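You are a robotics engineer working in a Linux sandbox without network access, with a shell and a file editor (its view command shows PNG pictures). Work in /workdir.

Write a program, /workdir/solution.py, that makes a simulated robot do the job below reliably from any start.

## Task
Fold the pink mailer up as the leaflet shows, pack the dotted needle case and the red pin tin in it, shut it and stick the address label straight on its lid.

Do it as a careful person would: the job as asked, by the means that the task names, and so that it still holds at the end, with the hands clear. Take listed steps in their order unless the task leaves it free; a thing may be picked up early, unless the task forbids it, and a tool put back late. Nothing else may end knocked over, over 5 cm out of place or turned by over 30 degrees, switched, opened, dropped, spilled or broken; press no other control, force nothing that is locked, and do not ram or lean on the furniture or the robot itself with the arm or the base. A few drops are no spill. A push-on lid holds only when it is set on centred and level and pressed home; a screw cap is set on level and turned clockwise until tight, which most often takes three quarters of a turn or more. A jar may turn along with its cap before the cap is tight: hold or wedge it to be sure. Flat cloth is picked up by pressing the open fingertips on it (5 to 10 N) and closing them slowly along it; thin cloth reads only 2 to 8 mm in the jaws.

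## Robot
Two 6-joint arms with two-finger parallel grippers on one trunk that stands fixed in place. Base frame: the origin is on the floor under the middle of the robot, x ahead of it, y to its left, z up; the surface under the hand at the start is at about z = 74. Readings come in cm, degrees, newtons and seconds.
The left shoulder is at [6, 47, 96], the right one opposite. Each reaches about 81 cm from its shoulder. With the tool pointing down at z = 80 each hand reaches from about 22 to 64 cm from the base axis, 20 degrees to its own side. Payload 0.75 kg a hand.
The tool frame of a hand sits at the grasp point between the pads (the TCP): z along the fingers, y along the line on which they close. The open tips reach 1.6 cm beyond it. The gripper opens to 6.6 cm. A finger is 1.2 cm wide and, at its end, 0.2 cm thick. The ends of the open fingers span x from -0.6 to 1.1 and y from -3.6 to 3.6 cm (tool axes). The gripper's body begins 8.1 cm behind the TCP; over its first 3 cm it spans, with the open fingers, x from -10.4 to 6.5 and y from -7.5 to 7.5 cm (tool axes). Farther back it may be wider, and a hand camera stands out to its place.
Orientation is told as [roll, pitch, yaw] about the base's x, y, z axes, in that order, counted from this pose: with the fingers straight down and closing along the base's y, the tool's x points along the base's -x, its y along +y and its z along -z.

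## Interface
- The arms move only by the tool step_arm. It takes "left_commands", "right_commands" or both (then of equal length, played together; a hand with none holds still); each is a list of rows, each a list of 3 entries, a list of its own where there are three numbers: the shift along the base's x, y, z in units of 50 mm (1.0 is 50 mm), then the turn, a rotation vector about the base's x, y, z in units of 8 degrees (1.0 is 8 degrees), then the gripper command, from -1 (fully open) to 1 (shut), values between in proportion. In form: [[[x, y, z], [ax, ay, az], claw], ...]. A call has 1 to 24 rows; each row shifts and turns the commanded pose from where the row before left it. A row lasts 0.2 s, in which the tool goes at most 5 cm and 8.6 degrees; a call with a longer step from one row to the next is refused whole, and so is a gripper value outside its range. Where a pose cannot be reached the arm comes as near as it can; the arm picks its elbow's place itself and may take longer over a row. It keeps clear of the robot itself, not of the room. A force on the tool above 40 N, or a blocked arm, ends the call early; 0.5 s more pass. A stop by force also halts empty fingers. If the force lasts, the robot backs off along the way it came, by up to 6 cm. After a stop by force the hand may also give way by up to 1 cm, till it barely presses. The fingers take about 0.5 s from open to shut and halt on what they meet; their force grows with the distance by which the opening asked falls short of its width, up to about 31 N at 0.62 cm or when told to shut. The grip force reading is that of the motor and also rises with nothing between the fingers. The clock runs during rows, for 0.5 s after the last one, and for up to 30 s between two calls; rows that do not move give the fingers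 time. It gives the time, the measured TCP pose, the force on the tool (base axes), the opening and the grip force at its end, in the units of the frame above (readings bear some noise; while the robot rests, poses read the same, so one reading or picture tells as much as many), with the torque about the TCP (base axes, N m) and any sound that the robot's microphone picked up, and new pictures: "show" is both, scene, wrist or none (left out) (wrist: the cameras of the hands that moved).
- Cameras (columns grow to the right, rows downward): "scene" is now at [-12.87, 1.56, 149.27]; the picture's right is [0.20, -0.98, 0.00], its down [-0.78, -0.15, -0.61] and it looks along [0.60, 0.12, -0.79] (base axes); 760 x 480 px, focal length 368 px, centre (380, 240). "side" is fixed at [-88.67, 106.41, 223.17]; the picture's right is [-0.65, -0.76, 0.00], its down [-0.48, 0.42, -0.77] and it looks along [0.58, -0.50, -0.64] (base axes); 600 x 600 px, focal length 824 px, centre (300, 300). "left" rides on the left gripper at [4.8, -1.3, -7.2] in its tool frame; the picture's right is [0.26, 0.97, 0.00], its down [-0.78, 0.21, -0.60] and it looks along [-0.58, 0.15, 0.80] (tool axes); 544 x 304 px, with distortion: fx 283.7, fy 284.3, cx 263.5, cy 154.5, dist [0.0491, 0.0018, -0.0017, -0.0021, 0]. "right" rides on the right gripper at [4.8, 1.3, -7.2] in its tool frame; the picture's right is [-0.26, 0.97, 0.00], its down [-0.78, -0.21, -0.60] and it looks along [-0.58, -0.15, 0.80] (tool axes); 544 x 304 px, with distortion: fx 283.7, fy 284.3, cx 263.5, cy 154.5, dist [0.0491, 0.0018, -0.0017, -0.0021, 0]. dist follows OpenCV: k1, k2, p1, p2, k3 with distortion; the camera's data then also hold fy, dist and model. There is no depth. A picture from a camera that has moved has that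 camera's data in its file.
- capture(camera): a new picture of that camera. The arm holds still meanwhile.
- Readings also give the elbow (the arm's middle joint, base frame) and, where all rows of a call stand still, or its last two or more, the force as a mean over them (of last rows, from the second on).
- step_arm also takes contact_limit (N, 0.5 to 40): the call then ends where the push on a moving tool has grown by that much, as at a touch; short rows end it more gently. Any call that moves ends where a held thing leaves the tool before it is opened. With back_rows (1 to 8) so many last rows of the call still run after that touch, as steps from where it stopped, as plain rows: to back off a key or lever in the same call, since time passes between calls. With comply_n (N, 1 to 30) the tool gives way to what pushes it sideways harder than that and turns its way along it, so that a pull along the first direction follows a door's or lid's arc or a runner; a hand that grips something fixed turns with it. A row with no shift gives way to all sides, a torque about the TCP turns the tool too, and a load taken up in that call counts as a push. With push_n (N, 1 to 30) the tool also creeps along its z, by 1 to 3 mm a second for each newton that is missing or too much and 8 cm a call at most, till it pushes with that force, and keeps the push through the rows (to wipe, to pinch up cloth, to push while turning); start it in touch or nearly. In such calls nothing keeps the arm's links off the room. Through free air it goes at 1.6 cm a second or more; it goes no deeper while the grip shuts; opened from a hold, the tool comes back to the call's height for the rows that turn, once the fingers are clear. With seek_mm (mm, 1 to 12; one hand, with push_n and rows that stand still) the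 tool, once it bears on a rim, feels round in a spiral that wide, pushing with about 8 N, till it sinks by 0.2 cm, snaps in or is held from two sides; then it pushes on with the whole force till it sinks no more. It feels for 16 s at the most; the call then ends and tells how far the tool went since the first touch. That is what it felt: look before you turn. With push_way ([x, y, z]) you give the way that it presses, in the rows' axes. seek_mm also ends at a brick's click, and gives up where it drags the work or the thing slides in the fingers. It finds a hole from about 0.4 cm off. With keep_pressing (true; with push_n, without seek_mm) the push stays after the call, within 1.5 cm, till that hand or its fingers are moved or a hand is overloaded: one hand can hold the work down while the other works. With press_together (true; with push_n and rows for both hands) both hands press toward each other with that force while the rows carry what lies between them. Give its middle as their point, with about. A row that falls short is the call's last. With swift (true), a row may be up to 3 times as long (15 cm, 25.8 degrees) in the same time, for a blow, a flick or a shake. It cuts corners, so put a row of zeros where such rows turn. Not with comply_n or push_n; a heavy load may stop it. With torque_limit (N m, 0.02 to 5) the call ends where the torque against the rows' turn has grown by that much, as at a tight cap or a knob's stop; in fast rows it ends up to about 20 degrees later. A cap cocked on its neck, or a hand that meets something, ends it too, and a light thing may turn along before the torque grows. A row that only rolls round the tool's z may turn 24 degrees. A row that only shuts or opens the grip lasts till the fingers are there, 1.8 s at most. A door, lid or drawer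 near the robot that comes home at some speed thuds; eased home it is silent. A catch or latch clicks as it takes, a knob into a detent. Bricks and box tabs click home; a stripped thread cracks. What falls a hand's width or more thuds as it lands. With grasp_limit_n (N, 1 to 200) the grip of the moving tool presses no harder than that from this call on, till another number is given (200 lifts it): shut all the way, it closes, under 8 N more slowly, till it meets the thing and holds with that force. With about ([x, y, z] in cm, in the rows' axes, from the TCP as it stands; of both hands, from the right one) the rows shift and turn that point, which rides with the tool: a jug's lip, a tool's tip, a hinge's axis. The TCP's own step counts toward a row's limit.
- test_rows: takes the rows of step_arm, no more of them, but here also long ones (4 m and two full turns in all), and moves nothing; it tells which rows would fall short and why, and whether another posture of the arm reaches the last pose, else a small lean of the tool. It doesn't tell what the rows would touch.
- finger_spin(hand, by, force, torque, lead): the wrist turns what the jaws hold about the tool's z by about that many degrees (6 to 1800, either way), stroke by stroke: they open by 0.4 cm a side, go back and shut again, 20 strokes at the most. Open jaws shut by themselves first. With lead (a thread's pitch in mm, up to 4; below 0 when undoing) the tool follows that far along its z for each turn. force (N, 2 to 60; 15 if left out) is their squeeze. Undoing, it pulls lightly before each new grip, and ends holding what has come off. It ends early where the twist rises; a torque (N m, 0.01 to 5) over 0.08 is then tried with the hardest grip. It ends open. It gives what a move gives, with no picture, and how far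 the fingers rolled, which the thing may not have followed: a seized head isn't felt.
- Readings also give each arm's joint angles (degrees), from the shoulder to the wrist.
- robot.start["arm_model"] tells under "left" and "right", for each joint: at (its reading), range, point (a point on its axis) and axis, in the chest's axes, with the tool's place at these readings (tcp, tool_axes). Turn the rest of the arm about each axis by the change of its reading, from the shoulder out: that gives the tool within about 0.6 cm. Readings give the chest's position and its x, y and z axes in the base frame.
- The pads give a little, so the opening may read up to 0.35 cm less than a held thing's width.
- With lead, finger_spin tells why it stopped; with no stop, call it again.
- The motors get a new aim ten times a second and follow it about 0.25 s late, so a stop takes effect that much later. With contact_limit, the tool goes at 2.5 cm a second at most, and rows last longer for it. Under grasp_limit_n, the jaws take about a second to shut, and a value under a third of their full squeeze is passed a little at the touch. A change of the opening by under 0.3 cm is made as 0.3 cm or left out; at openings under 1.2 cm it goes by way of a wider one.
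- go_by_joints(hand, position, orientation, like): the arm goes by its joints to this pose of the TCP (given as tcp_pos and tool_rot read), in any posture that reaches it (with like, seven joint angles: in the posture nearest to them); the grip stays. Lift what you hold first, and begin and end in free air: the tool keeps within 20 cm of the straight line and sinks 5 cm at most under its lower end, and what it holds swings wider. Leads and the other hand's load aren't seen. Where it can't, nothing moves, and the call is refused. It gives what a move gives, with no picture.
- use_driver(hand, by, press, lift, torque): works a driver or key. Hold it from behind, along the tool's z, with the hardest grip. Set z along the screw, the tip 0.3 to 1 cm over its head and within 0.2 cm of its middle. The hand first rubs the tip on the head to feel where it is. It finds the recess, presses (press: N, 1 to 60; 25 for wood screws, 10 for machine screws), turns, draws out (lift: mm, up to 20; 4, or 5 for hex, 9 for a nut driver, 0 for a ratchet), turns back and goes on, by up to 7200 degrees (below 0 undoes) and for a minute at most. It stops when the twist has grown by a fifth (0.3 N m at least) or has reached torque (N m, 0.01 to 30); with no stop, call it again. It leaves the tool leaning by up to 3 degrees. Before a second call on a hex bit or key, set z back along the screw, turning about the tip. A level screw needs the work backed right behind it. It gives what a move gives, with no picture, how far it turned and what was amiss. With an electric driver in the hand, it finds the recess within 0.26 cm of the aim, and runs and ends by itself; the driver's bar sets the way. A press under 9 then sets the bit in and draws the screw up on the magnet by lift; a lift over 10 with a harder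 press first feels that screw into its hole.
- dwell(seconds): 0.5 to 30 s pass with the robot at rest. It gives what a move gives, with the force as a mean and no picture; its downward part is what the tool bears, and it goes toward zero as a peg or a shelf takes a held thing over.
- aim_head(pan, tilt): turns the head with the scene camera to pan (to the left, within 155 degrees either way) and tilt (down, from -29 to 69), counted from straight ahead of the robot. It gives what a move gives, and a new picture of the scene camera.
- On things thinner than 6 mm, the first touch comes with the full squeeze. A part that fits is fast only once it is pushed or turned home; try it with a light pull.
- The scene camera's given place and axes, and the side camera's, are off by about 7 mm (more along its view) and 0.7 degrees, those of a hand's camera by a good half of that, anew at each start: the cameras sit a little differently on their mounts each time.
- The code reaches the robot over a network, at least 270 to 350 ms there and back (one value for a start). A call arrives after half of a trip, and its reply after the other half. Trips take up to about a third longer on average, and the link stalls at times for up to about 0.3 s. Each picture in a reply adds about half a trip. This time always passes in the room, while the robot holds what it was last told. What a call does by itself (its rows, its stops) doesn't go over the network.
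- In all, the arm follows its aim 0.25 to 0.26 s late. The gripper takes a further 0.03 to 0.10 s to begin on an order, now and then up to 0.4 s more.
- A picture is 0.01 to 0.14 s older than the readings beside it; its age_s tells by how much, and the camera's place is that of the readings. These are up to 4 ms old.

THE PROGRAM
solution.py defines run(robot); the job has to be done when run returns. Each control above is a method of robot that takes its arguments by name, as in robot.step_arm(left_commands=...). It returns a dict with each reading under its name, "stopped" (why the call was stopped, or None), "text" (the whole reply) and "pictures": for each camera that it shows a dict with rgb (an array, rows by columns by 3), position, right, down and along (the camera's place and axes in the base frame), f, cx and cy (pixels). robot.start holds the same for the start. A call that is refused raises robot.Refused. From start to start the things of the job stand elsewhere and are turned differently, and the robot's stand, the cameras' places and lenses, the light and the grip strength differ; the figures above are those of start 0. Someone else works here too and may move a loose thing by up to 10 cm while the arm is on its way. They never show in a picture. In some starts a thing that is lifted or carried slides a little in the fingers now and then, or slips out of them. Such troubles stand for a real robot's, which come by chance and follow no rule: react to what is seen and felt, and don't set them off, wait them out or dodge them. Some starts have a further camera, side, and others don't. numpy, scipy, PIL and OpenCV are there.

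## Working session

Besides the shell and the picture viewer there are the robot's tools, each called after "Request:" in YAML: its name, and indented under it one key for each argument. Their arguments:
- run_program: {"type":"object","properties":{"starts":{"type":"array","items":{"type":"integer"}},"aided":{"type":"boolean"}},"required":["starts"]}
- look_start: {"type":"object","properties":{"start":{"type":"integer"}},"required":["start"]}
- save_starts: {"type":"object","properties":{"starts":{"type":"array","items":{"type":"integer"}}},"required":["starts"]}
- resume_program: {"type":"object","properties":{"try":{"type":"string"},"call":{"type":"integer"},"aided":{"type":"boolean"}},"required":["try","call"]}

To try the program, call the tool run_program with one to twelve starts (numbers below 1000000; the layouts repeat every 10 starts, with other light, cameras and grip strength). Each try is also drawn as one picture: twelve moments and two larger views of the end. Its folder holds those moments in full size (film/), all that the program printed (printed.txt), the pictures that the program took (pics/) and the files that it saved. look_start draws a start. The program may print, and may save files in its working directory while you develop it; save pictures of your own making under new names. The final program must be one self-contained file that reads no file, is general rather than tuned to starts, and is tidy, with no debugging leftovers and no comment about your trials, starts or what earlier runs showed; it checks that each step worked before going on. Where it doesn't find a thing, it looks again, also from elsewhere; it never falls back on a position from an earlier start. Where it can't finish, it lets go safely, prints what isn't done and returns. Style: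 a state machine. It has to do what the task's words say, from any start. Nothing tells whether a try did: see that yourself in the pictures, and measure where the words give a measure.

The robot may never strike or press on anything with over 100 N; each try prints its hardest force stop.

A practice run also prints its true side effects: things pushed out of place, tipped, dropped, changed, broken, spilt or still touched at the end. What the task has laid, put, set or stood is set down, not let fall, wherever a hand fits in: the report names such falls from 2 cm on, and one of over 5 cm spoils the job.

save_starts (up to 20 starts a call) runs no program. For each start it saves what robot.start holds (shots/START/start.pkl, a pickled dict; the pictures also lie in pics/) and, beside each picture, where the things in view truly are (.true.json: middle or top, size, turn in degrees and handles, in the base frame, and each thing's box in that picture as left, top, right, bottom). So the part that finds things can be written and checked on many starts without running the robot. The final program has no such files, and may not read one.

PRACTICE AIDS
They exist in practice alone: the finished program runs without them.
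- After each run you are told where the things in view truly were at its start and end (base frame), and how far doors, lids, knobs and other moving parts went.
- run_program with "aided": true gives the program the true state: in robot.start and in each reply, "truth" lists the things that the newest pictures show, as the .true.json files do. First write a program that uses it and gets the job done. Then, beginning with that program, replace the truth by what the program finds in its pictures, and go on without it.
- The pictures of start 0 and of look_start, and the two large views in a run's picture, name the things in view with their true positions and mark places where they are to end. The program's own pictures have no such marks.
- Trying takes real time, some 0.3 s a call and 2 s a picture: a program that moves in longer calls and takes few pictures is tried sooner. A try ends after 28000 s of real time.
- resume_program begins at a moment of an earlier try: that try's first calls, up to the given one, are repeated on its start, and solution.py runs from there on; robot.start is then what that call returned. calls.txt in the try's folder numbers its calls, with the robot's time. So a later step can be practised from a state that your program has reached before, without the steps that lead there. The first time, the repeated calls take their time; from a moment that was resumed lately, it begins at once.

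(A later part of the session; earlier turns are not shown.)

```bash
cd /workdir; cat dev/sight.py; cat dev/dbg.py dev/e24.py dev/mk.sh dev/o.sh
```

```text
# ------------------------------------------------------------------- sight

# What the open fingers cover in the left hand's picture; the right is its mirror image.
FINGER_MASK = ([(-20, 50), (186, 52), (186, 112), (82, 310), (-20, 310)],
               [(334, 142), (352, 96), (550, 190), (550, 310), (366, 310)])

# Parts of the state that the pictures correct.
JOINT = {"left": np.arange(0, 6), "right": np.arange(12, 18)}
MOUNT = {"left": np.arange(6, 12), "right": np.arange(18, 24), "scene": np.arange(24, 30)}
SHAKE = {"left": np.arange(30, 36), "right": np.arange(36, 42), "scene": np.arange(42, 48)}
POSE, ANGLES = np.arange(48, 52), 52 + np.arange(len(CREASES))
CREASE = dict(zip(CREASES, ANGLES))
FITS = 0.72                             # share of the mailer's edges that a picture must confirm


def pinkness(rgb):
    """High on pink card; about zero on grey, white, wood and strong red."""
    r, g, b = cv2.GaussianBlur(np.float32(rgb), (0, 0), 0.9).transpose(2, 0, 1)
    return np.clip(r - g - 1.5 * np.clip(g - b - 0.06 * r, 0, None) - 4 * np.clip(0.52 * r - g, 0, None), 0, None)


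def lookup(image, pixels):
    flat = np.float32(pixels).reshape(-1, 2)
    return ndimage.map_coordinates(image, flat.T[::-1], order=1, mode="nearest").reshape(pixels.shape[:-1])


class View:
    """A picture, with the camera's pose as read and as corrected."""

    def __init__(self, name, picture, arm=None):
        self.name, self.arm, self.rgb = name, arm, np.asarray(picture["rgb"])
        self.focal = vec(picture["f"], picture.get("fy", picture["f"]))
        self.middle = vec(picture["cx"], picture["cy"])
        self.dist = np.array(picture.get("dist", np.zeros(5)), float)
        self.size = vec(*self.rgb.shape[1::-1])
        self.place = vec(*picture["position"])
        self.R = orthonormal([picture["right"], picture["down"], picture["along"]]).T
        self.q = None if arm is None else arm.q.copy()
        tip, R = (np.zeros(3), np.eye(3)) if arm is None else arm.forward(self.q)[:2]
        self.mount = (self.place - tip) @ R, R.T @ self.R
        self.clear = np.zeros(self.rgb.shape[:2], np.float32)
        self.clear[3:-3, 3:-3] = 1
        for outline in FINGER_MASK if arm else ():
            mirrored = [(x if arm.side > 0 else 530 - x, y) for x, y in outline]
            cv2.fillPoly(self.clear, [np.int32([(-50 if x < 0 else 600 if x > 530 else x, y) for x, y in mirrored])], 0)
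        pink = pinkness(self.rgb)
        strong = pink[pink > 24]
        self.pink = np.clip(pink / (np.median(strong) if strong.size > 500 else 50), 0, 1.3)
        self.cell = 4 if arm else 2
        self.card = cv2.resize((2 * np.clip(2 * self.pink - 0.4, 0, 1) - 1) * self.clear,
                               tuple(np.int32(self.size // self.cell)), interpolation=cv2.INTER_AREA)

    def correct(self, state):
        """Puts the camera where the state says that it truly was."""
        if self.arm is None:
            self.tip, self.tool = np.zeros(3), np.eye(3)
        else:
            self.tip, self.tool, self.jacobian = self.arm.forward(self.q + state[JOINT[self.name]])
        error = state[MOUNT[self.name]] + state[SHAKE[self.name]]
        self.place = self.tip + self.tool @ (self.mount[0] + error[:3])
        self.R = self.tool @ turn(error[3:]) @ self.mount[1]

    def project(self, points):
        seen = (points - self.place) @ self.R
        x, y = np.moveaxis(seen[..., :2] / np.maximum(seen[..., 2:], 1e-2), -1, 0)
        k1, k2, p1, p2, _ = self.dist
        r2 = np.minimum(x * x + y * y, 4)
        k = 1 + r2 * (k1 + r2 * k2)
        return np.stack([x * k + 2 * p1 * x * y + p2 * (r2 + 2 * x * x),
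                         y * k + 2 * p2 * x * y + p1 * (r2 + 2 * y * y)], -1) * self.focal + self.middle

    def rays(self, pixels):
        plain = (np.asarray(pixels, float) - self.middle) / self.focal
        plain = cv2.undistortPoints(plain.reshape(-1, 1, 2), np.eye(3), self.dist).reshape(plain.shape)
        rays = np.concatenate([plain, np.ones_like(plain[..., :1])], -1) @ self.R.T
        return rays / np.linalg.norm(rays, axis=-1, keepdims=True)

    def on_plane(self, pixels, height):
        rays = self.rays(pixels)
        return self.place + rays * (height - self.place[2]) / np.minimum(rays[..., 2:], -1e-3)

    def outline(self, box, panels=None):
        """The mailer's edges that should show: samples, places, pixels and normals in the picture."""
        points, out, face = box.edges()
        index = np.arange(len(points)) if panels is None else np.flatnonzero(np.isin(EDGE_PANEL, panels))
        points, out, face = points[index], out[index], face[index]
        sight = points - self.place
        sight /= np.linalg.norm(sight, axis=1, keepdims=True)
        facing = (face * sight).sum(1)
        points = points - SKIN * np.sign(facing)[:, None] * face + 0.1 * ~EDGE_CUT[index, None] * out
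        pixels = self.project(points)
        along = self.project(points + 0.05 * np.cross(face, out)) - pixels
        normals = along[:, ::-1] * (1, -1) / (np.linalg.norm(along, axis=1, keepdims=True) + 1e-9)
        normals *= np.sign(((self.project(points + 0.05 * out) - pixels) * normals).sum(1))[:, None]
        good = (lookup(self.clear, pixels) > 0.9) & (np.abs(facing) > 0.2) & ((points - self.place) @ self.R[:, 2] > 4)
        if not good.any():
            return index[good], points[good], pixels[good], normals[good]
        index, points, pixels, normals, out, sight = (a[good] for a in (index, points, pixels, normals, out, sight))
        _, panel = box.cast(self.place, self.rays(pixels + np.multiply.outer([-2.5, 3], normals)))
        band = EDGE_CUT[index] & ((out * sight).sum(1) < -0.3) & (self.arm is not None)
        good = (panel[0] == EDGE_PANEL[index]) & ((panel[1] < 0) | band)
        return index[good], points[good], pixels[good], normals[good]

    def steps(self, pixels, normals, shifts):
        """By how much the pink falls off across each edge, at these shifts along its normal."""
        at = pixels[:, None] + normals[:, None] * np.asarray(shifts, float)[:, None]
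        before, after = (lookup(self.pink, at + normals[:, None] * d) for d in (-1.25, 1.25))
        return (before - after) * (before > 0.3) * (lookup(self.clear, at) > 0.9)

    def agreement(self, box, panels=None):
        """Of the edges that should show: how many do, and how many there are."""
        _, _, pixels, normals = self.outline(box, panels)
        return int((self.steps(pixels, normals, (-2, -1, 0, 1, 2)).max(1) > 0.15).sum()), len(pixels)

    def silhouette(self, box, names=NAMES):
        image = np.zeros_like(self.card)
        for name in names:
            R, t = box.frames[name]
            points = RIMS[name] @ R.T + t
            points = points[(points - self.place) @ self.R[:, 2] > 1]
            if len(points) > 2:
                pixels = np.clip((self.project(points) + 0.5) / self.cell - 0.5, -2000, 2000)
                cv2.fillPoly(image, [np.int32(pixels * 8)], 1, shift=3)
        return image

    def match(self, box, reach):
        """The shift in pixels, up to reach, at which the mailer covers the pink best, and its score."""
        shape, pad = self.silhouette(box), int(reach / self.cell)
        ring = cv2.dilate(shape, np.ones((9, 9))) - shape
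        score = cv2.matchTemplate(np.pad(self.card, pad), shape - ring, cv2.TM_CCORR) / max((shape + ring).sum(), 1)
        row, column = np.unravel_index(score.argmax(), score.shape)
        return vec(column - pad, row - pad) * self.cell, float(score.max())


class Belief:
    """Kalman filter over the arms' and cameras' errors and the mailer's pose and creases."""

    def __init__(self, arms):
        self.arms = arms
        self.state = np.zeros(ANGLES[-1] + 1)
        self.state[POSE] = 36, 0, 75, -90
        sigma = np.full(len(self.state), 0.3)
        for hand in HANDS:
            sigma[JOINT[hand]], sigma[MOUNT[hand]] = (1, 1, 1, 2.5, 2.5, 2.5), (0.4, 0.3, 0.4, 0.4, 0.4, 0.4)
        sigma[MOUNT["scene"]], sigma[POSE] = (0.7, 0.7, 0.9, 0.6, 0.6, 0.6), (3, 3, 0.5, 5)
        self.cover = np.diag(sigma ** 2)

    def copy(self):
        twin = Belief(self.arms)
        twin.state, twin.cover = self.state.copy(), self.cover.copy()
        return twin

    @staticmethod
    def shape(state):
        return Mailer(state[POSE[:3]], state[POSE[3]], state[ANGLES])

    @property
    def box(self):
        return self.shape(self.state)

    def assume(self, index, value, sigma):
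        self.state[index] = value
        self.cover[index, :] = self.cover[:, index] = 0
        self.cover[index, index] = np.square(sigma)

    def expect(self, angles):
        """Takes creases to stand at {name: (angle, doubt)}; an angle of None stays as it is."""
        for name, (angle, doubt) in angles.items():
            self.assume(CREASE[name], self.state[CREASE[name]] if angle is None else angle, doubt)

    def loosen(self, shift, twist):
        """The mailer may have moved by about this much."""
        self.cover[POSE, POSE] += np.square([shift, shift, 0, twist])

    def sigma(self, name):
        return float(np.sqrt(self.cover[CREASE[name], CREASE[name]]))

    def slopes(self, view, box, index, points, normals):
        """How far each part of the state moves each edge in the picture."""
        pixels = view.project(points)
        slope = np.stack([((view.project(points + 0.01 * e) - pixels) * normals).sum(1) for e in np.eye(3)], 1) / 0.01
        H = np.zeros((len(points), len(self.state)))

        def torque(about):
            return np.radians(np.cross(points - about, slope))

        H[:, MOUNT[view.name]] = H[:, SHAKE[view.name]] = -np.hstack([slope @ view.tool, torque(view.place) @ view.tool])
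        if view.arm is not None:
            H[:, JOINT[view.name]] = -np.hstack([slope, torque(view.tip)]) @ view.jacobian
        H[:, POSE] = np.column_stack([slope, torque(box.place) @ Z])
        for name, (point, axis) in box.hinges.items():
            carried = np.array([name in box.chains[other] for other in NAMES])[EDGE_PANEL[index]]
            H[:, CREASE[name]] = carried * (torque(point) @ axis)
        return H

    def misses(self, view, box, reach):
        """How far each edge lies from the nearest step in the picture, and the slopes of those that have one."""
        index, points, pixels, normals = view.outline(box)
        shifts = np.arange(-reach, reach + 0.1, 0.5)
        steps = view.steps(pixels, normals, shifts)
        peak = (steps >= np.roll(steps, 1, 1)) & (steps > np.roll(steps, -1, 1)) & (steps > 0.13)
        peak[:, [0, -1]] = False
        found = peak.any(1)
        best = (peak * np.minimum(steps, 0.45) / (1 + (shifts / reach) ** 2)).argmax(1)[found]
        a, b, c = (steps[found][np.arange(len(best)), best + d] for d in (-1, 0, 1))
        return (shifts[best] + 0.25 * (a - c) / (a - 2 * b + c - 1e-9),
                self.slopes(view, box, index[found], points[found], normals[found]))

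    def fit(self, views, state, reaches):
        """Pulls the state onto the edges in the pictures; gives it with its covariance."""
        total = prior = np.linalg.inv(self.cover)
        for reach in reaches:
            parts, box = [], self.shape(state)
            for view in views:
                view.correct(state)
                parts.append(self.misses(view, box, reach if view.arm else 0.5 * reach + 0.5))
            miss, H = (np.concatenate(part) for part in zip(*parts))
            step = np.zeros(len(state))
            for width in (reach, reach / 2, reach / 3, reach / 4):
                weight = 1 / (1 + ((miss - H @ step) / max(width, 1)) ** 2) ** 2 / (1 + reach / 4) ** 2
                total = prior + H.T @ (weight[:, None] * H)
                step = np.linalg.solve(total, H.T @ (weight * miss) + prior @ (self.state - state))
            state = state + step
        for view in views:
            view.correct(state)
        return state, np.linalg.inv(total)

    def matched(self, views, twist, reach):
        """The likeliest state in which the mailer, turned by twist, covers the pink in the pictures."""
        state = self.state.copy()
        state[POSE[3]] += twist
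        for reach in (reach, 16):
            box, H, shifts = self.shape(state), [], []
            for view in views:
                view.correct(state)
                index, points, _, _ = view.outline(box)
                if len(index) > 12:
                    H += [self.slopes(view, box, index, points, np.tile(e, (len(index), 1))).mean(0) for e in np.eye(2)]
                    shifts += list(view.match(box, reach)[0])
            if H:
                H = np.array(H)
                state += self.cover @ H.T @ np.linalg.solve(H @ self.cover @ H.T + 16 * np.eye(len(H)), shifts)
        return state

    def sweep(self, views, box, name):
        """The angle of one crease at which its panels fit the pictures best."""
        moving = [other for other in NAMES if name in box.chains[other]]
        panels = [NAMES.index(other) for other in moving]
        spare = [view.card * (1 - view.silhouette(box, set(NAMES) - set(moving))) for view in views]

        def score(angle):
            bent, total = box.bent({name: angle}), 0.0
            for view, pink in zip(views, spare):
                _, _, pixels, normals = view.outline(bent, panels)
                total += (np.clip(view.steps(pixels, normals, (-2, 0, 2)).max(1) / 0.3, 0, 1) - 0.35).sum()
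                total += 0.1 * (view.silhouette(bent, moving) * pink).sum()
            return total - min(((angle - self.state[CREASE[name]]) / max(self.sigma(name), 4)) ** 2, 9)

        rough = max(np.r_[np.arange(-42 if "ear" in name[0] else 0, 121, 6.0), box.angle[name]], key=score)
        return max(rough + np.arange(-4.0, 5, 2), key=score)

    @staticmethod
    def agreement(views, box, panels=None):
        return np.sum([view.agreement(box, panels) for view in views], axis=0)

    def settle(self, views, state):
        """Fits the pictures from a rough state, seeking out creases that are in doubt; gives the share that agrees."""
        state = self.fit(views, state, (18, 12, 8, 5))[0]
        for name in CREASES:
            box = self.shape(state)
            agree, count = self.agreement(views, box, [NAMES.index(name)])
            if agree < 0.5 * count - 2 or (self.sigma(name) > 4 and agree < 0.7 * count + 2):
                state[CREASE[name]] = angle = self.sweep(views, box, name)
                if abs(angle - self.state[CREASE[name]]) > 2 * self.sigma(name):
                    self.assume(CREASE[name], angle, 5)
        self.state, self.cover = self.fit(views, state, (7, 5, 4, 3, 3))
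        agree, count = self.agreement(views, self.box)
        return agree / max(count, 40)

    def observe(self, views, twists=(0,), reach=50):
        """Takes in pictures of the mailer, if they fit it; gives the share of its edges that agree."""
        for view in views:
            self.assume(SHAKE[view.name], 0, (0.06, 0.06, 0.06, 0.1, 0.1, 0.1) if view.arm else 0.02)
        best, share = self, 0.0
        for twist in twists:
            trial = self.copy()
            found = trial.settle(views, trial.matched(views, twist, reach))
            if found > share:
                best, share = trial, found
            if share > 0.88:
                break
        if share > FITS:
            self.state, self.cover = best.state, best.cover
            for arm in self.arms:
                arm.offset = self.state[JOINT[arm.name]]
        return share

    def search(self, view, span=180):
        """Finds the mailer, in the shape that it is taken to have, anywhere in the head's picture."""
        view.correct(self.state)
        state = self.state.copy()
        for span, step in ((span, 10), (9, 3)):
            tries = []
            for yaw in state[POSE[3]] + np.arange(-span, span, step):
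                box = Mailer(state[POSE[:3]], yaw, state[ANGLES])
                shift, score = view.match(box, 120)
                tries.append((score, yaw, *view.on_plane(view.project(box.place) + shift, box.place[2])[:2]))
            _, yaw, x, y = max(tries)
            state[POSE[[0, 1, 3]]] = x, y, wrap(yaw)
        self.assume(POSE[[0, 1, 3]], state[POSE[[0, 1, 3]]], (2, 2, 5))
        return self.observe([view], reach=12)
ARM_MODEL={'left': {'at': [42.39, 14.3, 0.0, 82.33, 0.0, 84.36, 42.16], 'range': [[-175.0, 175.0], [-104.0, 70.0], [0.0, 0.0], [2.0, 178.0], [-175.0, 175.0], [-105.0, 126.0], [-175.0, 175.0]], 'point': [[6.0, 47.0, -4.8], [6.0, 47.0, 0.0], [6.0, 47.0, 0.0], [15.73, 38.11, 27.6], [30.41, 24.72, 25.29], [37.74, 18.02, 24.14], [37.61, 18.15, 13.66]], 'axis': [[0.0, 0.0, -1.0], [0.6742, 0.7386, 0.0], [0.0, 0.0, 0.0], [0.6742, 0.7386, 0.0], [-0.7336, 0.6697, 0.1155], [0.6742, 0.7386, 0.0], [0.0128, -0.0117, 0.9999]], 'slides': [False, False, False, False, False, False, False], 'tcp': [37.49, 18.26, 4.16], 'tool_axes': [[-0.9999, 0.0032, 0.0121], [0.0033, 0.9999, 0.0116], [-0.012, 0.0117, -0.9999]]}, 'right': {'at': [51.75, 15.18, 0.0, 77.61, 0.17, 88.13, 51.47], 'range': [[-175.0, 175.0], [-104.0, 70.0], [0.0, 0.0], [2.0, 178.0], [-175.0, 175.0], [-105.0, 126.0], [-175.0, 175.0]], 'point': [[6.0, -47.0, -4.81], [6.0, -47.0, 0.0], [6.0, -47.0, 0.0], [14.42, -36.32, 27.39], [26.79, -20.63, 26.42], [32.97, -12.79, 25.93], [32.84, -12.9, 15.46]], 'axis': [[0.0, 0.0, 1.0], [-0.7853, 0.6191, 0.0], [0.0, 0.0, 0.0], [-0.7853, 0.6191, 0.0], [0.6184, 0.7844, -0.0487], [-0.7852, 0.6192, 0.003], [-0.0123, -0.0108, -0.9999]], 'slides': [False, False, False, False, False, False, False], 'tcp': [32.73, -13.0, 5.96], 'tool_axes': [[-0.9999, -0.0038, 0.0116], [-0.004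, 0.9999, -0.0107], [-0.0115, -0.0108, -0.9999]]}}
import time,pickle
np.set_printoptions(precision=2,suppress=True,linewidth=200)
LOG=[];T={}
KNOWN={'t','taken','chest position','chest axes','head pan, tilt'}|{h+'_'+k for h in HANDS for k in ['tcp_pos','tool_rot','force','wrist_torque','gripper_width','gripper_force','joint angles','elbow']}
class Spy:
    def __init__(s,r): s.r=r; s.start=dict(r.start); print('model' if 'arm_model' in s.start else 'nomodel',end=' '); s.start.setdefault('arm_model',ARM_MODEL); s.Refused=r.Refused; s.log('start',r.start,{})
    def log(s,n,r,k):
        T['now']=set()
        for t in r.get('truth') or []: T[t['name']]=t; T['now'].add(t['name'])
        LOG.append({a:(v if a!='pictures' else {c:{a:b for a,b in p.items() if a!='rgb'} for c,p in v.items()}) for a,v in r.items()}); LOG[-1].update(real=time.time(),call=n,args=k)
        for l in r['text'].split('\n'):
            if l.split(':')[0] in KNOWN or any(w in l for w in('joints allow','mean force','still pressing','changed by as much','stops so far')): continue
            print('   !',len(LOG)-1,l[:200])
        return r
    def __getattr__(s,n): return lambda **k:s.log(n,getattr(s.r,n)(**k),k)
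def tstate():
    if 'pink mailer' not in T: return ''
    m=T['pink mailer']; ab=lambda n:''.join(w[0] for w in n.split()[2:]).upper()
    return f"M{m['centre']}{m['yaw']:.0f}/{m['tilt']} "+' '.join(f"{ab(n)}={T[n]['now']:.0f}" for n in sorted(T['now']) if 'now' in T[n] and abs(T[n]['now'])>1.5)
def tframe():
    m=T['pink mailer']; c=vec(*m['centre']); c[2]=74.9; y=m['yaw']
    return c,vec(cos(y),sin(y),0),vec(-sin(y),cos(y),0)
def run(robot):
    import sys,traceback
    old=sys.stdout; sys.stdout=open('out.txt','w'); t0=time.time()
    try: main(Spy(robot))
    except Exception as e: print('EXC',repr(e),[(f.name,f.lineno) for f in traceback.extract_tb(e.__traceback__)[1:]])
    finally:
        print('real',round(time.time()-t0)); sys.stdout.close(); sys.stdout=old
        pickle.dump(LOG,open('log.pkl','wb'))
class Job(Closer):
    def report(self,*w):
        print(*w, '|',tstate()) if T else print(*w)
        if w[0]=='look':
            b=self.box; print('     n',len(LOG)-1,'t',round(self.reply['t']),b.place,round(b.yaw,1),{short(n):round(a) for n,a in b.angle.items() if abs(a)>2})
def short(n): return n if isinstance(n,str) else 'LR'[n[1]>0]+''.join(w[0] for w in n[0].split())
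OFFSET=[0]
def save(j,stage):
    if 'DRY' in globals(): return
    last=max(i for i,r in enumerate(LOG) if r['call']!='capture')
    extra={k:v for k,v in vars(j).items() if k not in('robot','left','right','arms','reply','belief')}
    pickle.dump(dict(t=j.reply['t'],tip=j.reply['left_tcp_pos'],stage=stage,call=last+OFFSET[0],state=j.belief.state,cover=j.belief.cover,arms=[dict(vars(a)) for a in j.arms],extra=extra),open(f'ck{stage}_{last+OFFSET[0]}.pkl','wb'))
def restore(j):
    import base64,zlib
    if 'DRY' in globals() or j.reply['t']<1: return None
    c=min(pickle.loads(zlib.decompress(base64.b64decode(CK))),key=lambda c:abs(c['t']-j.reply['t'])+np.abs(np.subtract(c['tip'],j.reply['left_tcp_pos'])).sum())
    j.belief.state,j.belief.cover=c['state'],c['cover']; vars(j).update(c['extra']); OFFSET[0]=c['call']
    for a,v in zip(j.arms,c['arms']): vars(a).update(v)
    print('restored',c['stage'],c['call'],c['t'],j.reply['t']); return c['stage']
LAB={0:(40.8,-29.2),1:(44.5,-31.7),2:(36.1,-26.8),3:(36.9,-27),4:(36.9,-32.4),5:(47.1,-37.9),6:(36.5,-32.8),7:(40.8,-32.6),8:(41.8,-37.1),9:(46.9,-28)}
def dry_main(robot): main(robot,which(robot))
def main(robot,n=None):
    j=Job(robot); dry='DRY' in globals(); stage=restore(j)
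    if stage is None:
        j.n=n=which(robot.r) if n is None else n; lx,ly=LAB[n%10]; j.blocks.append((vec(lx-1.5,ly-6,70),vec(lx+10.5,ly+6,82.4)))
        j.survey(); j.calibrate(); stage=0
    n=j.n; lx,ly=LAB[n%10]; ear=('back ear',-1)
    def need(ok,what):
        if not ok: raise Failed(what)
    def raised(name): return j.box.angle[name]+(j.box.angle['rim',name[1]] if name[0]=='inner' else 0)>11
    def place():
        for k in range(4):
            b=j.box; goal=vec(35.5 if n%10 not in(5,9) else 37,max(ly+32,-2 if n%10==5 else -9),b.place[2])
            name,aside=(ear,7.1) if j.lift_plan(j.left,ear,7.1)[0]>3.6 else (('inner',-1),0)
            if not raised(name) and not j.lift_edge(j.left,name,aside) and not dry: j.look(); continue
            ok=j.take_flap(name,aside) or dry; b=j.box
            if ok:
                j.travel({j.right:j.rest_pose(j.right)})
                j.drag(j.left,[(b.place+(goal-b.place)*min(1.6*k,1),b.yaw+(-90-b.yaw)*k) for k in np.linspace(0,1,6)[1:]])
            j.grip(j.left,jaws(4.5)); j.leave(j.left); j.look({name:(43 if name==ear else 22,8),**({} if name==ear else {('outer',-1):(8,6)})},1.5,5)
            if ok and name==ear: return
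        need(0,'place')
    def lifts():
        for k in range(3):
            todo=[t for t in ((j.right,'front',3.2),(j.right,('inner',1),0),(j.left,('inner',-1),0)) if not raised(t[1])]
            if not todo: return
            for arm,name,aside in todo:
                ok=j.lift_edge(arm,name,aside)
                if dry: j.belief.state[CREASE[name]]=17
                elif not ok: break
                if name!='front': j.travel({arm:j.look_pose(1 if arm is j.right else -1)})
            j.look()
        need(0,'lifts')
    def front(): j.bend_front(150); j.look({'front':(91,8),('front ear',1):(-15,10),('front ear',-1):(-15,10)}); need(j.box.angle['front']>70,'front')
    def back(): j.bend_back(162); j.look({'back':(84,8),ear:(3,10),('back ear',1):(-3,4),'lid':(-3,6),'front':(None,5)},1.5,6); need(j.box.angle['back']>70,'back')
    def ears(s):
        j.bend_ears(s,[('back ear',s),('front ear',s)]); j.look({'back':(None,4),'front':(None,4),('wing',s):(0,4)})
        need(min(j.box.angle['back ear',s],j.box.angle['front ear',s])>55,'ears')
    def side(s):
        for w in ('back','front'):
            if j.box.angle[w]<83: j.square_wall(w,s)
        j.raise_side(s); ok=j.roll_side(s); j.look({('outer',s):(90,2),('rim',s):(80,2),('inner',s):(100,2),('back ear',s):(90,2),('front ear',s):(90,2),'back':(None,4),'front':(None,4)},1.5,5)
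        need(ok or dry,'click')
        need(min(j.box.angle['outer',s],j.box.angle['inner',s],j.box.angle['rim',s])>75,'side')
    def wing(s):
        j.hold_side(-s); j.bend_wing(s,130)
        if s>0: j.look_pose; j.bend_tuck(s,100)
        j.let_go(j.hand(-s)); j.look({'lid':(None,6)})
    def enter(): j.enter_wings(); j.look({},1.5,5); need(j.box.angle['lid']>24,'wings')
    def shut(): j.shut_lid(1); j.look()
    steps=[place,lifts,front,back,lambda:ears(-1),lambda:ears(1),lambda:side(-1),lambda:side(1),lambda:wing(-1),lambda:wing(1),enter,shut]
    for k in range(stage,len(steps)):
        print('## stage',k); steps[k](); save(j,k+1)
#!/bin/bash
cd /workdir; python3 dev/build.py geo.py arm.py room.py model.py sight.py base.py fold.py lid.py dbg.py "$@"
#!/bin/bash
# newest run's outputs; G=regex of lines to drop
n=$(ls runs | tail -1 | cut -d_ -f1); for d in runs/${1:-$n}_*; do echo "== $d"; sed -e 's/np.float64//g; s/, 75\.[01]\]/]/; s/  */ /g; s/\[ /[/g' $d/out.txt | grep -v "^calibrate\|^ File\|^ *\^\|^Traceback${G:+\|$G}" | cut -c1-${W:-200}; done; date
```

```bash
cd /workdir; cat runs/046_start6/out.txt; ls runs/046_start6 runs/046_start6/film runs/046_start6/pics | head -60; tail -15 runs/046_start6/calls.txt | cut -c1-200; cat dev/mont.py; cat dev/lg.py; cat dev/e25.py
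```

```text
model restored 10 171 552.4 552.4
## stage 10
   wings [ 0.03 -0.01 -0.12] [-0.09 -0.04 -0.07] [-1.7  2.7  1.6] [-2.6 -2.  -0.2] | M[35.1, -2.1, 75.1]-88/0 LBE=89 LIW=99 LLW=100 LOW=90 LWT=80 L=-10 RBE=89 RIW=99 RLW=102 RWT=80 TF=51
   wings [ 0.04 -0.32 -0.14] [-0.14 -0.24 -0.14] [ 0.9 -0.3  1. ] [-0.1 -0.4 -0.3] | M[34.6, -2.0, 75.0]-89/0 LBE=90 LFE=89 LIW=99 LLW=71 LOW=90 LWT=80 RBE=90 RIW=99 RLW=71 ROW=90 RWT=80
   wings [ 0.07 -0.2  -0.01] [-0.08 -0.38 -0.1 ] [ 0.5 -0.5  1.2] [ 0.1 -0.2  1.6] | M[34.6, -2.0, 75.0]-89/0 LFE=89 LIW=99 LLW=71 LOW=90 LWT=80 RBE=90 RFE=89 RIW=99 RLW=71 ROW=90 RWT=80
look 0.94 | M[34.6, -2.0, 75.0]-89/0 LBE=90 LFE=89 LIW=99 LLW=71 LOW=90 LWT=80 RFE=89 RIW=99 RLW=71 ROW=90 RWT=80
     n 7 t 572 [34.9  -2.16 75.13] -88.8 {'front': 89, 'back': 91, 'lid': -9, 'tuck': 58, 'Ro': 89, 'Rr': 79, 'Ri': 100, 'Rfe': 90, 'Rbe': 90, 'Rw': 88, 'Lo': 89, 'Lr': 79, 'Li': 100, 'Lfe': 90, 'Lbe': 90, 'Lw': 88}
EXC Failed('wings') [('main', 1499), ('enter', 1495), ('need', 1455)]
real 28
runs/046_start6:
calls.txt
film
film.png
log.pkl
out.txt
pics
printed.txt
solution.py

runs/046_start6/film:
00_456s.png
01_456s.png
02_481s.png
03_481s.png
04_507s.png
05_507s.png
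06_538s.png
07_538s.png
08_568s.png
09_568s.png
10_573s.png
11_573s.png

runs/046_start6/pics:
219_left.json
219_left.png
219_right.json
219_right.png
227_left.json
227_left.png
227_right.json
227_right.png
164 532.2 s step_arm
165 537.8 s step_arm
166 540.3 s step_arm
167 542.4 s step_arm
168 544.2 s step_arm
169 546.2 s step_arm
170 548.1 s step_arm
171 552.4 s step_arm
172 556.8 s step_arm
173 559.4 s step_arm
174 562.3 s step_arm
175 565.0 s step_arm
176 567.9 s step_arm
177 569.7 s step_arm
178 572.2 s step_arm
import sys,glob,os
from PIL import Image, ImageDraw
# usage: mont.py cols gamma [crop=l,t,r,b] [scale=s] files...
cols=int(sys.argv[1]); g=float(sys.argv[2]); crop=None; sc=1; fs=[]
for a in sys.argv[3:]:
    if a.startswith('crop='): crop=tuple(map(int,a[5:].split(',')))
    elif a.startswith('scale='): sc=float(a[6:])
    else: fs.append((a,crop,sc))
ims=[]
for f,crop,sc in fs:
    im=Image.open(f).convert('RGB')
    if crop: im=im.crop(crop)
    if 'left' in f or 'right' in f: im=im.rotate(180)
    im=im.resize((int(im.width*sc),int(im.height*sc)),Image.LANCZOS).point(lambda v:int(255*(v/255)**g))
    ImageDraw.Draw(im).text((2,2),f.replace('runs/','').replace('pics/','').replace('.png',''),fill='yellow'); ims.append(im)
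w=max(i.width for i in ims);h=max(i.height for i in ims)
W=Image.new('RGB',(w*cols,h*((len(ims)+cols-1)//cols)))
for i,im in enumerate(ims): W.paste(im,(w*(i%cols),h*(i//cols)))
W.save('tmp/a.png'); print(W.size)
import pickle,sys,numpy as np
np.set_printoptions(precision=2,suppress=True,linewidth=220)
L=pickle.load(open(f'/workdir/runs/{sys.argv[1]}/log.pkl','rb'))
a,b=map(int,sys.argv[2].split(':')); hs=[h for h in('left','right') if len(sys.argv)<4 or h[0] in sys.argv[3]]
for i,r in list(enumerate(L))[a:b]:
    if 't' not in r or 'left_tcp_pos' not in r: print(i,r['call']); continue
    print(i,round(r['t'],1),*[f"{h[0]}{np.array(r[h+'_tcp_pos'])}F{np.array(r[h+'_force']).round().astype(int)}w{r[h+'_gripper_width']}/{r[h+'_gripper_force']}" for h in hs],r['stopped'] or '')
def main(robot,n=None):
    j=Job(robot); stage=restore(j)
    s=-1; arm,holder=j.hand(s),j.hand(-s)
    for k,ear in enumerate([('back ear',s),('front ear',s)]):
        ways=j.ear_ways(ear,134 if k==0 else 124)
        j.approach({arm:(ways[0].tip,ways[0].R),**({} if k else {holder:j.hold_base(s)})},{arm:SHUT,holder:SHUT},8)
        if not k: j.press(holder)
        j.go(arm,*ways[1:],free=False); j.report('in')
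        back=[Way(w.tip,w.R) for w in ways[-2::-1] if w.angle>45]
        fwd=[w for w in ways if w.angle>55]
        for dw in ((3,8,25) if k==0 else (0,0,0,0)):
            j.go(arm,*back,Way(rows=2)); j.report(' out')
            j.go(arm,*fwd,free=False); j.report('in')
            if dw: j.note(robot.dwell(seconds=dw)); j.report('dwelt',dw)
        j.go(arm,*back,Way(rows=2)); j.report(' out')
        j.note(robot.dwell(seconds=10)); j.report(' later')
        j.go(arm,Way(back[-1].tip-7*back[-1].R[:,2]))
        j.belief.expect({ear:(70,10)})
```

View /workdir/start0/pics/000_scene.png

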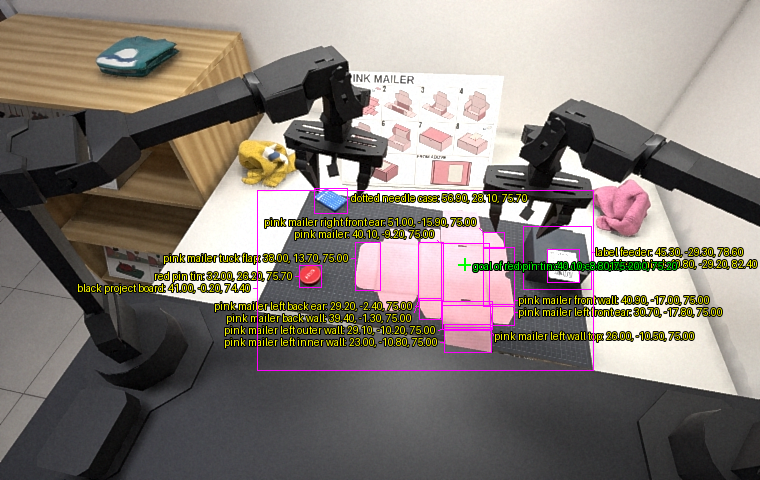

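```bash
cd /workdir; python3 -c "
from PIL import Image
print(Image.open('runs/046_start6/film/08_568s.png').size)"; python3 dev/mont.py 2 0.8 runs/046_start6/film/08_568s.png runs/046_start6/film/10_573s.png runs/046_start6/pics/227_left.png runs/046_start6/pics/227_right.png
```

```text
(640, 400)
(1280, 800)
```

View /workdir/tmp/a.png

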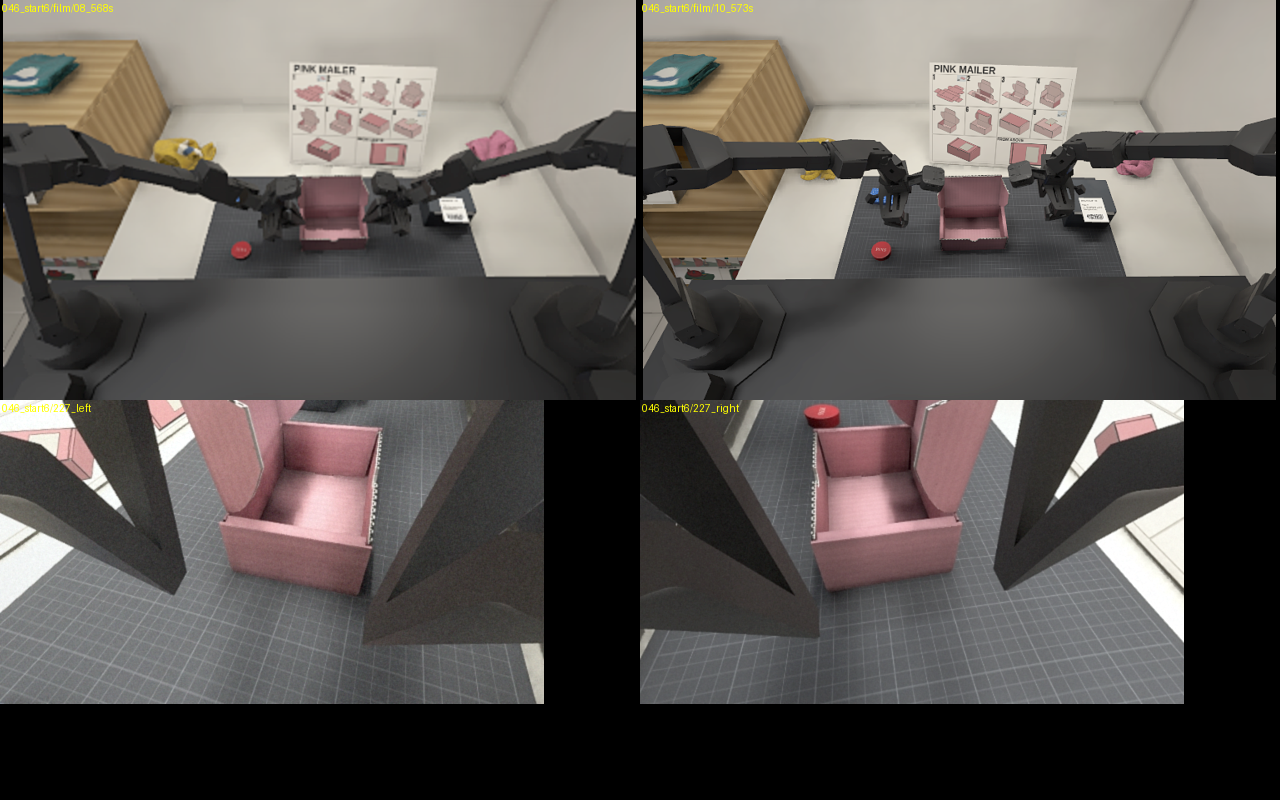

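```bash
cd /workdir; cat dev/off.py dev/plan.py; sed -n 1,101p dev/dry.py; cat dev/build.py
```

```text
# offline helpers
import sys,pickle,json,glob,time; sys.path.insert(0,'/workdir/dev')
for _f in 'geo arm model sight'.split(): exec(open(f'/workdir/dev/{_f}.py').read())
from PIL import Image
np.set_printoptions(precision=2,suppress=True,linewidth=200)
def load(path):
    p=json.load(open(path+'.json')); p['rgb']=np.array(Image.open(path+'.png').convert('RGB')); return p
def overlay(view,box,g=0.7):
    im=(255*(view.rgb/255)**g).astype(np.uint8).copy(); _,_,px,n=view.outline(box); ok=view.steps(px,n,(-2,-1,0,1,2)).max(1)>.15 if len(px) else []
    for p,o in zip(px,ok): cv2.circle(im,tuple(np.int32(p*8)),8,(0,255,0) if o else (0,0,255),-1,cv2.LINE_AA,3)
    if view.arm:
        for y in (-3.3,3.3):
            for x in (-.5,.5): cv2.circle(im,tuple(np.int32(view.project(view.tip+view.tool@vec(x,y,0))*8)),16,(255,255,0),-1,cv2.LINE_AA,3)
        im=im[::-1,::-1].copy()
    else:
        c=np.int32(view.project(box.place)); x0=int(np.clip(c[0]-136,0,760-272)); y0=int(np.clip(c[1]-90,0,480-152)); im=cv2.resize(im[y0:y0+152,x0:x0+272],(544,304))
    return im
def sheet(ims,cols=2,f='/workdir/tmp/a.png'):
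    ims=list(ims)+[0*ims[0]]*(-len(ims)%cols); Image.fromarray(np.vstack([np.hstack(ims[i:i+cols]) for i in range(0,len(ims),cols)])).save(f)
def truth(s):
    T={}
    for f in glob.glob(f'/workdir/shots/{s}/pics/*.true.json'):
        for t in json.load(open(f))['things']: T[t['name']]=t
    return T
# offline attitude search helpers
import sys; sys.argv=sys.argv[:1]+['']+sys.argv[1:]; ARGS=sys.argv[2:]; sys.argv=sys.argv[:2]
src=open('/workdir/dev/dry.py').read().split('class Dry:')[0]; exec(src)
START=pickle.load(open('/workdir/shots/7/start.pkl','rb')); ARM={-1:Arm('left',START),1:Arm('right',START)}
def stance(box,s,out,ahead,roll):
    return leaning(box.way(s*np.tan(np.radians(out)),-np.tan(np.radians(ahead)),1),box.way(-s*sin(roll),cos(roll),0))
def mk(x,y,ang,yaw=-90): return Mailer((x,y,75.04),yaw,[ang.get(n,0) for n in CREASES])
HULL={}
def pts(s,tip,R,w):
    k=(s,round(w,1))
    if k not in HULL: HULL[k]=dense(w,-s)
    p,K=HULL[k]; return tip+p@R.T,K,-p[:,2]
def score(s,seq,other=None,work=(),face=24.5,free=3.1,places=((35.5,4.5),(36.5,-3)),detail=False):
    """seq: [(shape at origin 35.5,0, tip, R, width)]"""
    w={}
    def low(k,v): w[k]=min(w.get(k,99),float(v))
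    tree=cKDTree(other) if other is not None else None; wk=[NAMES.index(n) for n in work]; rest=[i for i in range(len(NAMES)) if i not in wk]
    for i,(box,tip,R,wd) in enumerate(seq):
        P,K,d=pts(s,tip,R,wd); D=to_panels(box,P)
        m=D[rest][:,d>.4]+np.maximum(0,1.2-.4*d[d>.4]); a,b=np.unravel_index(m.argmin(),m.shape); low(f'{K[d>.4][b]}-{NAMES[rest[a]]}',m.min())
        if wk: low('work',(D[wk][:,d>free]).min()+.6)
        low('table',P[d>3,2].min()-75)
        if s>0: low('feeder',to_box(P,vec(30,-60,0),vec(60,-face,82.4)).min()-.3)
        low('plate',to_box(P,vec(-20,-60,70),vec(18,60,83.3)).min()-.3)
        if tree: low('hands',tree.query(P)[0].min()-.5)
    arm=ARM[s]
    for x,y in places:
        sh=vec(x-35.5,y,0); q=None
        for box,tip,R,wd in seq:
            q,miss=arm.posture(tip+sh,R) if q is None else arm.solve(tip+sh,R,q)
            low("q5",q[4]/22-min(miss,3)); low("limit",np.abs(q[:,None]-arm.limits).min()/10-min(miss,3))
    v=np.array(list(w.values())); sc=-np.log(np.exp(-3*np.minimum(v,3)).sum())/3
    return (sc,{k:round(x,1) for k,x in sorted(w.items(),key=lambda kv:kv[1])[:6]}) if detail else sc
def climb(f,x0,step,n=250,seed=0):
    rng=np.random.default_rng(seed); x=np.array(x0,float); best=f(x); step=np.array(step,float)
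    for k in range(n):
        y=x+step*rng.normal(size=len(x))*(rng.random(len(x))<.45)*(1-.8*k/n); v=f(y)
        if v>best: x,best=y,v
    return x,best
# dry run: python3 dev/dry.py start  (uses solution.py; perfect robot, belief = expectation)
import sys,pickle,json,glob,numpy as np
from scipy.spatial import cKDTree
from scipy import ndimage
G={}; exec(open('/workdir/solution.py').read(),G); globals().update({k:v for k,v in G.items() if not k.startswith('__')})
np.set_printoptions(precision=1,suppress=True,linewidth=200)
def truth(s):
    T={}
    for k in (s%10,s%10+10):
        for f in glob.glob(f'/workdir/shots/{k}/pics/*.true.json'):
            for t in json.load(open(f))['things']: T[t['name']]=t
    return T
def dense(width,side):
    P=[];K=[]
    def box(k,xs,ys,ds):
        for x in xs:
            for y in ys:
                for d in ds: P.append((x,y,-d)); K.append(k)
    L=lambda a,b:np.linspace(a,b,int(abs(b-a)/.7)+2)
    for d in np.arange(0,9.6,.5):
        for s in (-1,1): box('tip' if d<3.1 else 'finger',L(-min(.6+.42*d,3.5),min(.6+.15*d,1.7)),s*(width/2+L(0,min(.2+.25*d,2.2))),[d])
    box('rail',L(-3,2.3),L(-7.5,7.5),[9.7,10.8,12])
    box('cube',L(3.7,6.2),L(-1.1,1.1)-1.3*side,[8.3,9.3,10.3])
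    for x,d in ((-10.6,12.3),(-9.6,11.9),(-8.7,11.5),(-7.7,12.4),(-6.7,13.4),(-10.2,13.4),(-9.7,14.5),(-7.8,15),(-6,15.5),(-4.7,14)): box('d405',[x],L(-2.3,2.3),[d])
    for a in range(0,360,30): box('wrist',[3.3*cos(a)],[3.3*sin(a)],L(13,24))
    return np.array(P),np.array(K)
DT=[ndimage.distance_transform_edt(np.pad(CHART!=k,300,constant_values=True))/20 for k in range(len(NAMES))]
def to_panels(box,P):
    out=[]
    for k,n in enumerate(NAMES):
        R,t=box.frames[n]; l=(P-t)@R
        r=np.clip(((l[:,1]+12)*20+300.5).astype(int),0,1359); c=np.clip(((l[:,0]+21)*20+300.5).astype(int),0,1439)
        out.append(np.hypot(DT[k][r,c],l[:,2])-SKIN)
    return np.array(out)
def to_box(P,lo,hi): return np.linalg.norm(np.maximum(np.maximum(lo-P,P-hi),0),axis=1)
class Dry:
    class Refused(Exception): pass
    def __init__(s,n):
        s.start=pickle.load(open(f'/workdir/shots/{n}/start.pkl','rb')); s.T=truth(n); s.t=0; s.calls=0
        s.arms={h:Arm(h,s.start) for h in HANDS}; s.cmd={h:a.tcp(a.q) for h,a in s.arms.items()}; s.w={h:6.6 for h in HANDS}
    def reply(s,dt):
        s.t+=dt+.9; s.calls+=1; s.w={h:max(w,.2) for h,w in s.w.items()}; r=dict(t=s.t,stopped=None,text='',pictures={})
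        for h,a in s.arms.items():
            p,R=a.tcp(a.q); M=R@DOWN.T; q=np.zeros(7); q[JOINTS]=a.q
            r.update({h+'_tcp_pos':p,h+'_tool_rot':np.degrees([np.arctan2(M[2,1],M[2,2]),-np.arcsin(M[2,0]),np.arctan2(M[1,0],M[0,0])]),h+'_joint angles':q,h+'_force':[0,0,0],h+'_gripper_width':s.w[h],h+'_gripper_force':0})
        return r
    def step_arm(s,**k):
        for h,a in s.arms.items():
            rows=k.get(h+'_commands',[]); assert len(rows)<=24
            for sh,tw,g in rows:
                assert np.linalg.norm(sh)<=1 and np.linalg.norm(tw)*8<=8.6 and abs(g)<=1,(sh,tw,g)
                p,R=s.cmd[h]; s.cmd[h]=p,R=p+5*np.array(sh),turn(8*np.array(tw))@R; a.q=a.inverse(p+R@TIP,R,a.q)[0]; s.w[h]=(1-g)/2*6.6 if k.get('grasp_limit_n')!=6 else 5.3
        return s.reply(.2*max(len(k.get(h+'_commands',[])) for h in HANDS))
    def dwell(s,seconds): return s.reply(seconds)
    def __getattr__(s,n): return lambda **k:s.reply(.5)
LAST=[None]; _bent=Mailer.bent; _way=Way.__init__; _move=Body.move
def bent(self,a): LAST[0]=_bent(self,a); return LAST[0]
def way(self,*a,**k): _way(self,*a,**k); self.shape,LAST[0]=LAST[0],None
Mailer.bent=bent; Way.__init__=way
LIM=float(sys.argv[2]) if len(sys.argv)>2 else .6
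def move(self,paths,step=3.0,swing=6.0,**k):
    worst={}; f=sys._getframe(1)
    while f.f_code.co_name in('go','travel','touch','approach','leave','hold','press'): f=f.f_back
    def low(key,v,info=''):
        if v<worst.get(key,(1e9,))[0]: worst[key]=(v,info)
    lab=self.robot.T['address label']['centre']; save={a:(a.goal,a.grip,a.push) for a in self.arms}; box=self.box
    for i in range(max(len(w) for w in paths.values())):
        leg={a:w[i:i+1] for a,w in paths.items()}; shapes=[w[0].shape for w in leg.values() if w and w[0].shape is not None]
        if shapes: box=shapes[0]
        rows=self.spread(leg,1.5,6); n=len(next(iter(rows.values())))
        for j in range(n):
            for a in rows:
                tip,R,a.grip,a.push=rows[a][j]; q0=a.goal; a.goal,miss=a.solve(tip,R,a.goal); h=a.name[0]
                low(h+' reach',LIM+.05-miss,f'@{i}'); low(h+' q5',abs(a.goal[4])/20,f'{a.goal} @{i}'); low(h+' limit',np.abs(a.goal[:,None]-a.limits).min()/5,f'{a.goal} @{i}')
            if shapes and j<n-1: continue
            P={}
            for a in self.arms:
                p,K=dense((1-a.grip)/2*6.6,a.side); tip,R=a.aimed; P[a]=p=tip+p@R.T; h=a.name[0]; m=K!='tip'
                if a not in rows and not shapes: continue
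                d=to_panels(box,p[m]); k0,k1=np.unravel_index(d.argmin(),d.shape); low(f'{h} {K[m][k1]}-{NAMES[k0]}',d.min(),f'@{i}')
                low(h+' table',(p[m,2]-box.place[2]+SKIN).min(),f'{K[m][p[m,2].argmin()]}@{i}'); low(h+' tips-table',(p[:,2]-box.place[2]+SKIN).min()+LIM+.15,f'@{i}')
                d=to_box(p[m],vec(lab[0]-1.5,lab[1]-6,0),vec(lab[0]+10.5,lab[1]+6,82.4)); low(h+' feeder',d.min()-.7,f'{K[m][d.argmin()]}@{i}')
                d=to_box(p,vec(-20,-60,70),vec(18,60,83.3)); low(h+' plate',d.min()-.7,f'{K[d.argmin()]}@{i}')
            low('hands',cKDTree(P[self.left]).query(P[self.right])[0].min()-1,f'@{i}')
    for a in self.arms: a.goal,a.grip,a.push=save[a]
    bad=[f'{k} {v:.1f} {i}' for k,(v,i) in worst.items() if v<LIM]
    if bad: print(f'    [{f.f_code.co_name}:{f.f_lineno}]','; '.join(bad))
    LAST[0]=None
    return _move(self,paths,step,swing,**k)
Body.move=move
class V0:
    arm=None
Base.view=lambda s,n:V0()
def observe(self,*a,**k): return 1.0
Belief.observe=observe
def search(self,view,span=0):
    if not getattr(self,'seen',0): m=ROBOT.T['pink mailer']; self.state[POSE]=*m['centre'][:2],75.04,m['yaw']; self.seen=1
    return 1.0
Belief.search=search
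for n in sys.argv[1].split(','):
    print('== start',n); ROBOT=Dry(int(n)); G['DRY']=ROBOT; G['dry_main'](ROBOT); print('sim time',round(ROBOT.t),'calls',ROBOT.calls)
import sys,glob,pickle,os,json
tab=json.load(open('dev/starts.json')) if os.path.exists('dev/starts.json') else {}
for f in glob.glob('shots/*/start.pkl'):
    s=f.split('/')[1]
    if s not in tab:
        d=pickle.load(open(f,'rb')); tab[s]=[d['pictures']['scene']['f'],d['head pan, tilt'][0]]
json.dump(tab,open('dev/starts.json','w'))
import zlib,base64
src=''.join(open('dev/'+f).read()+'\n' for f in sys.argv[1:] if f.endswith('.py'))
src+='CK='+repr(base64.b64encode(zlib.compress(pickle.dumps([pickle.load(open(f,'rb')) for f in sys.argv[1:] if f.endswith('.pkl')]))))+'\n'
src+='STARTS='+repr({int(k):v for k,v in tab.items()})+'''
def which(robot):
    try: k=(robot.start['pictures']['scene']['f'],robot.start['head pan, tilt'][0])
    except Exception: return -1
    return min(STARTS,key=lambda s:abs(STARTS[s][0]-k[0])+abs(STARTS[s][1]-k[1]))
'''
open('solution.py','w').write(src); compile(src,'s','exec')
```

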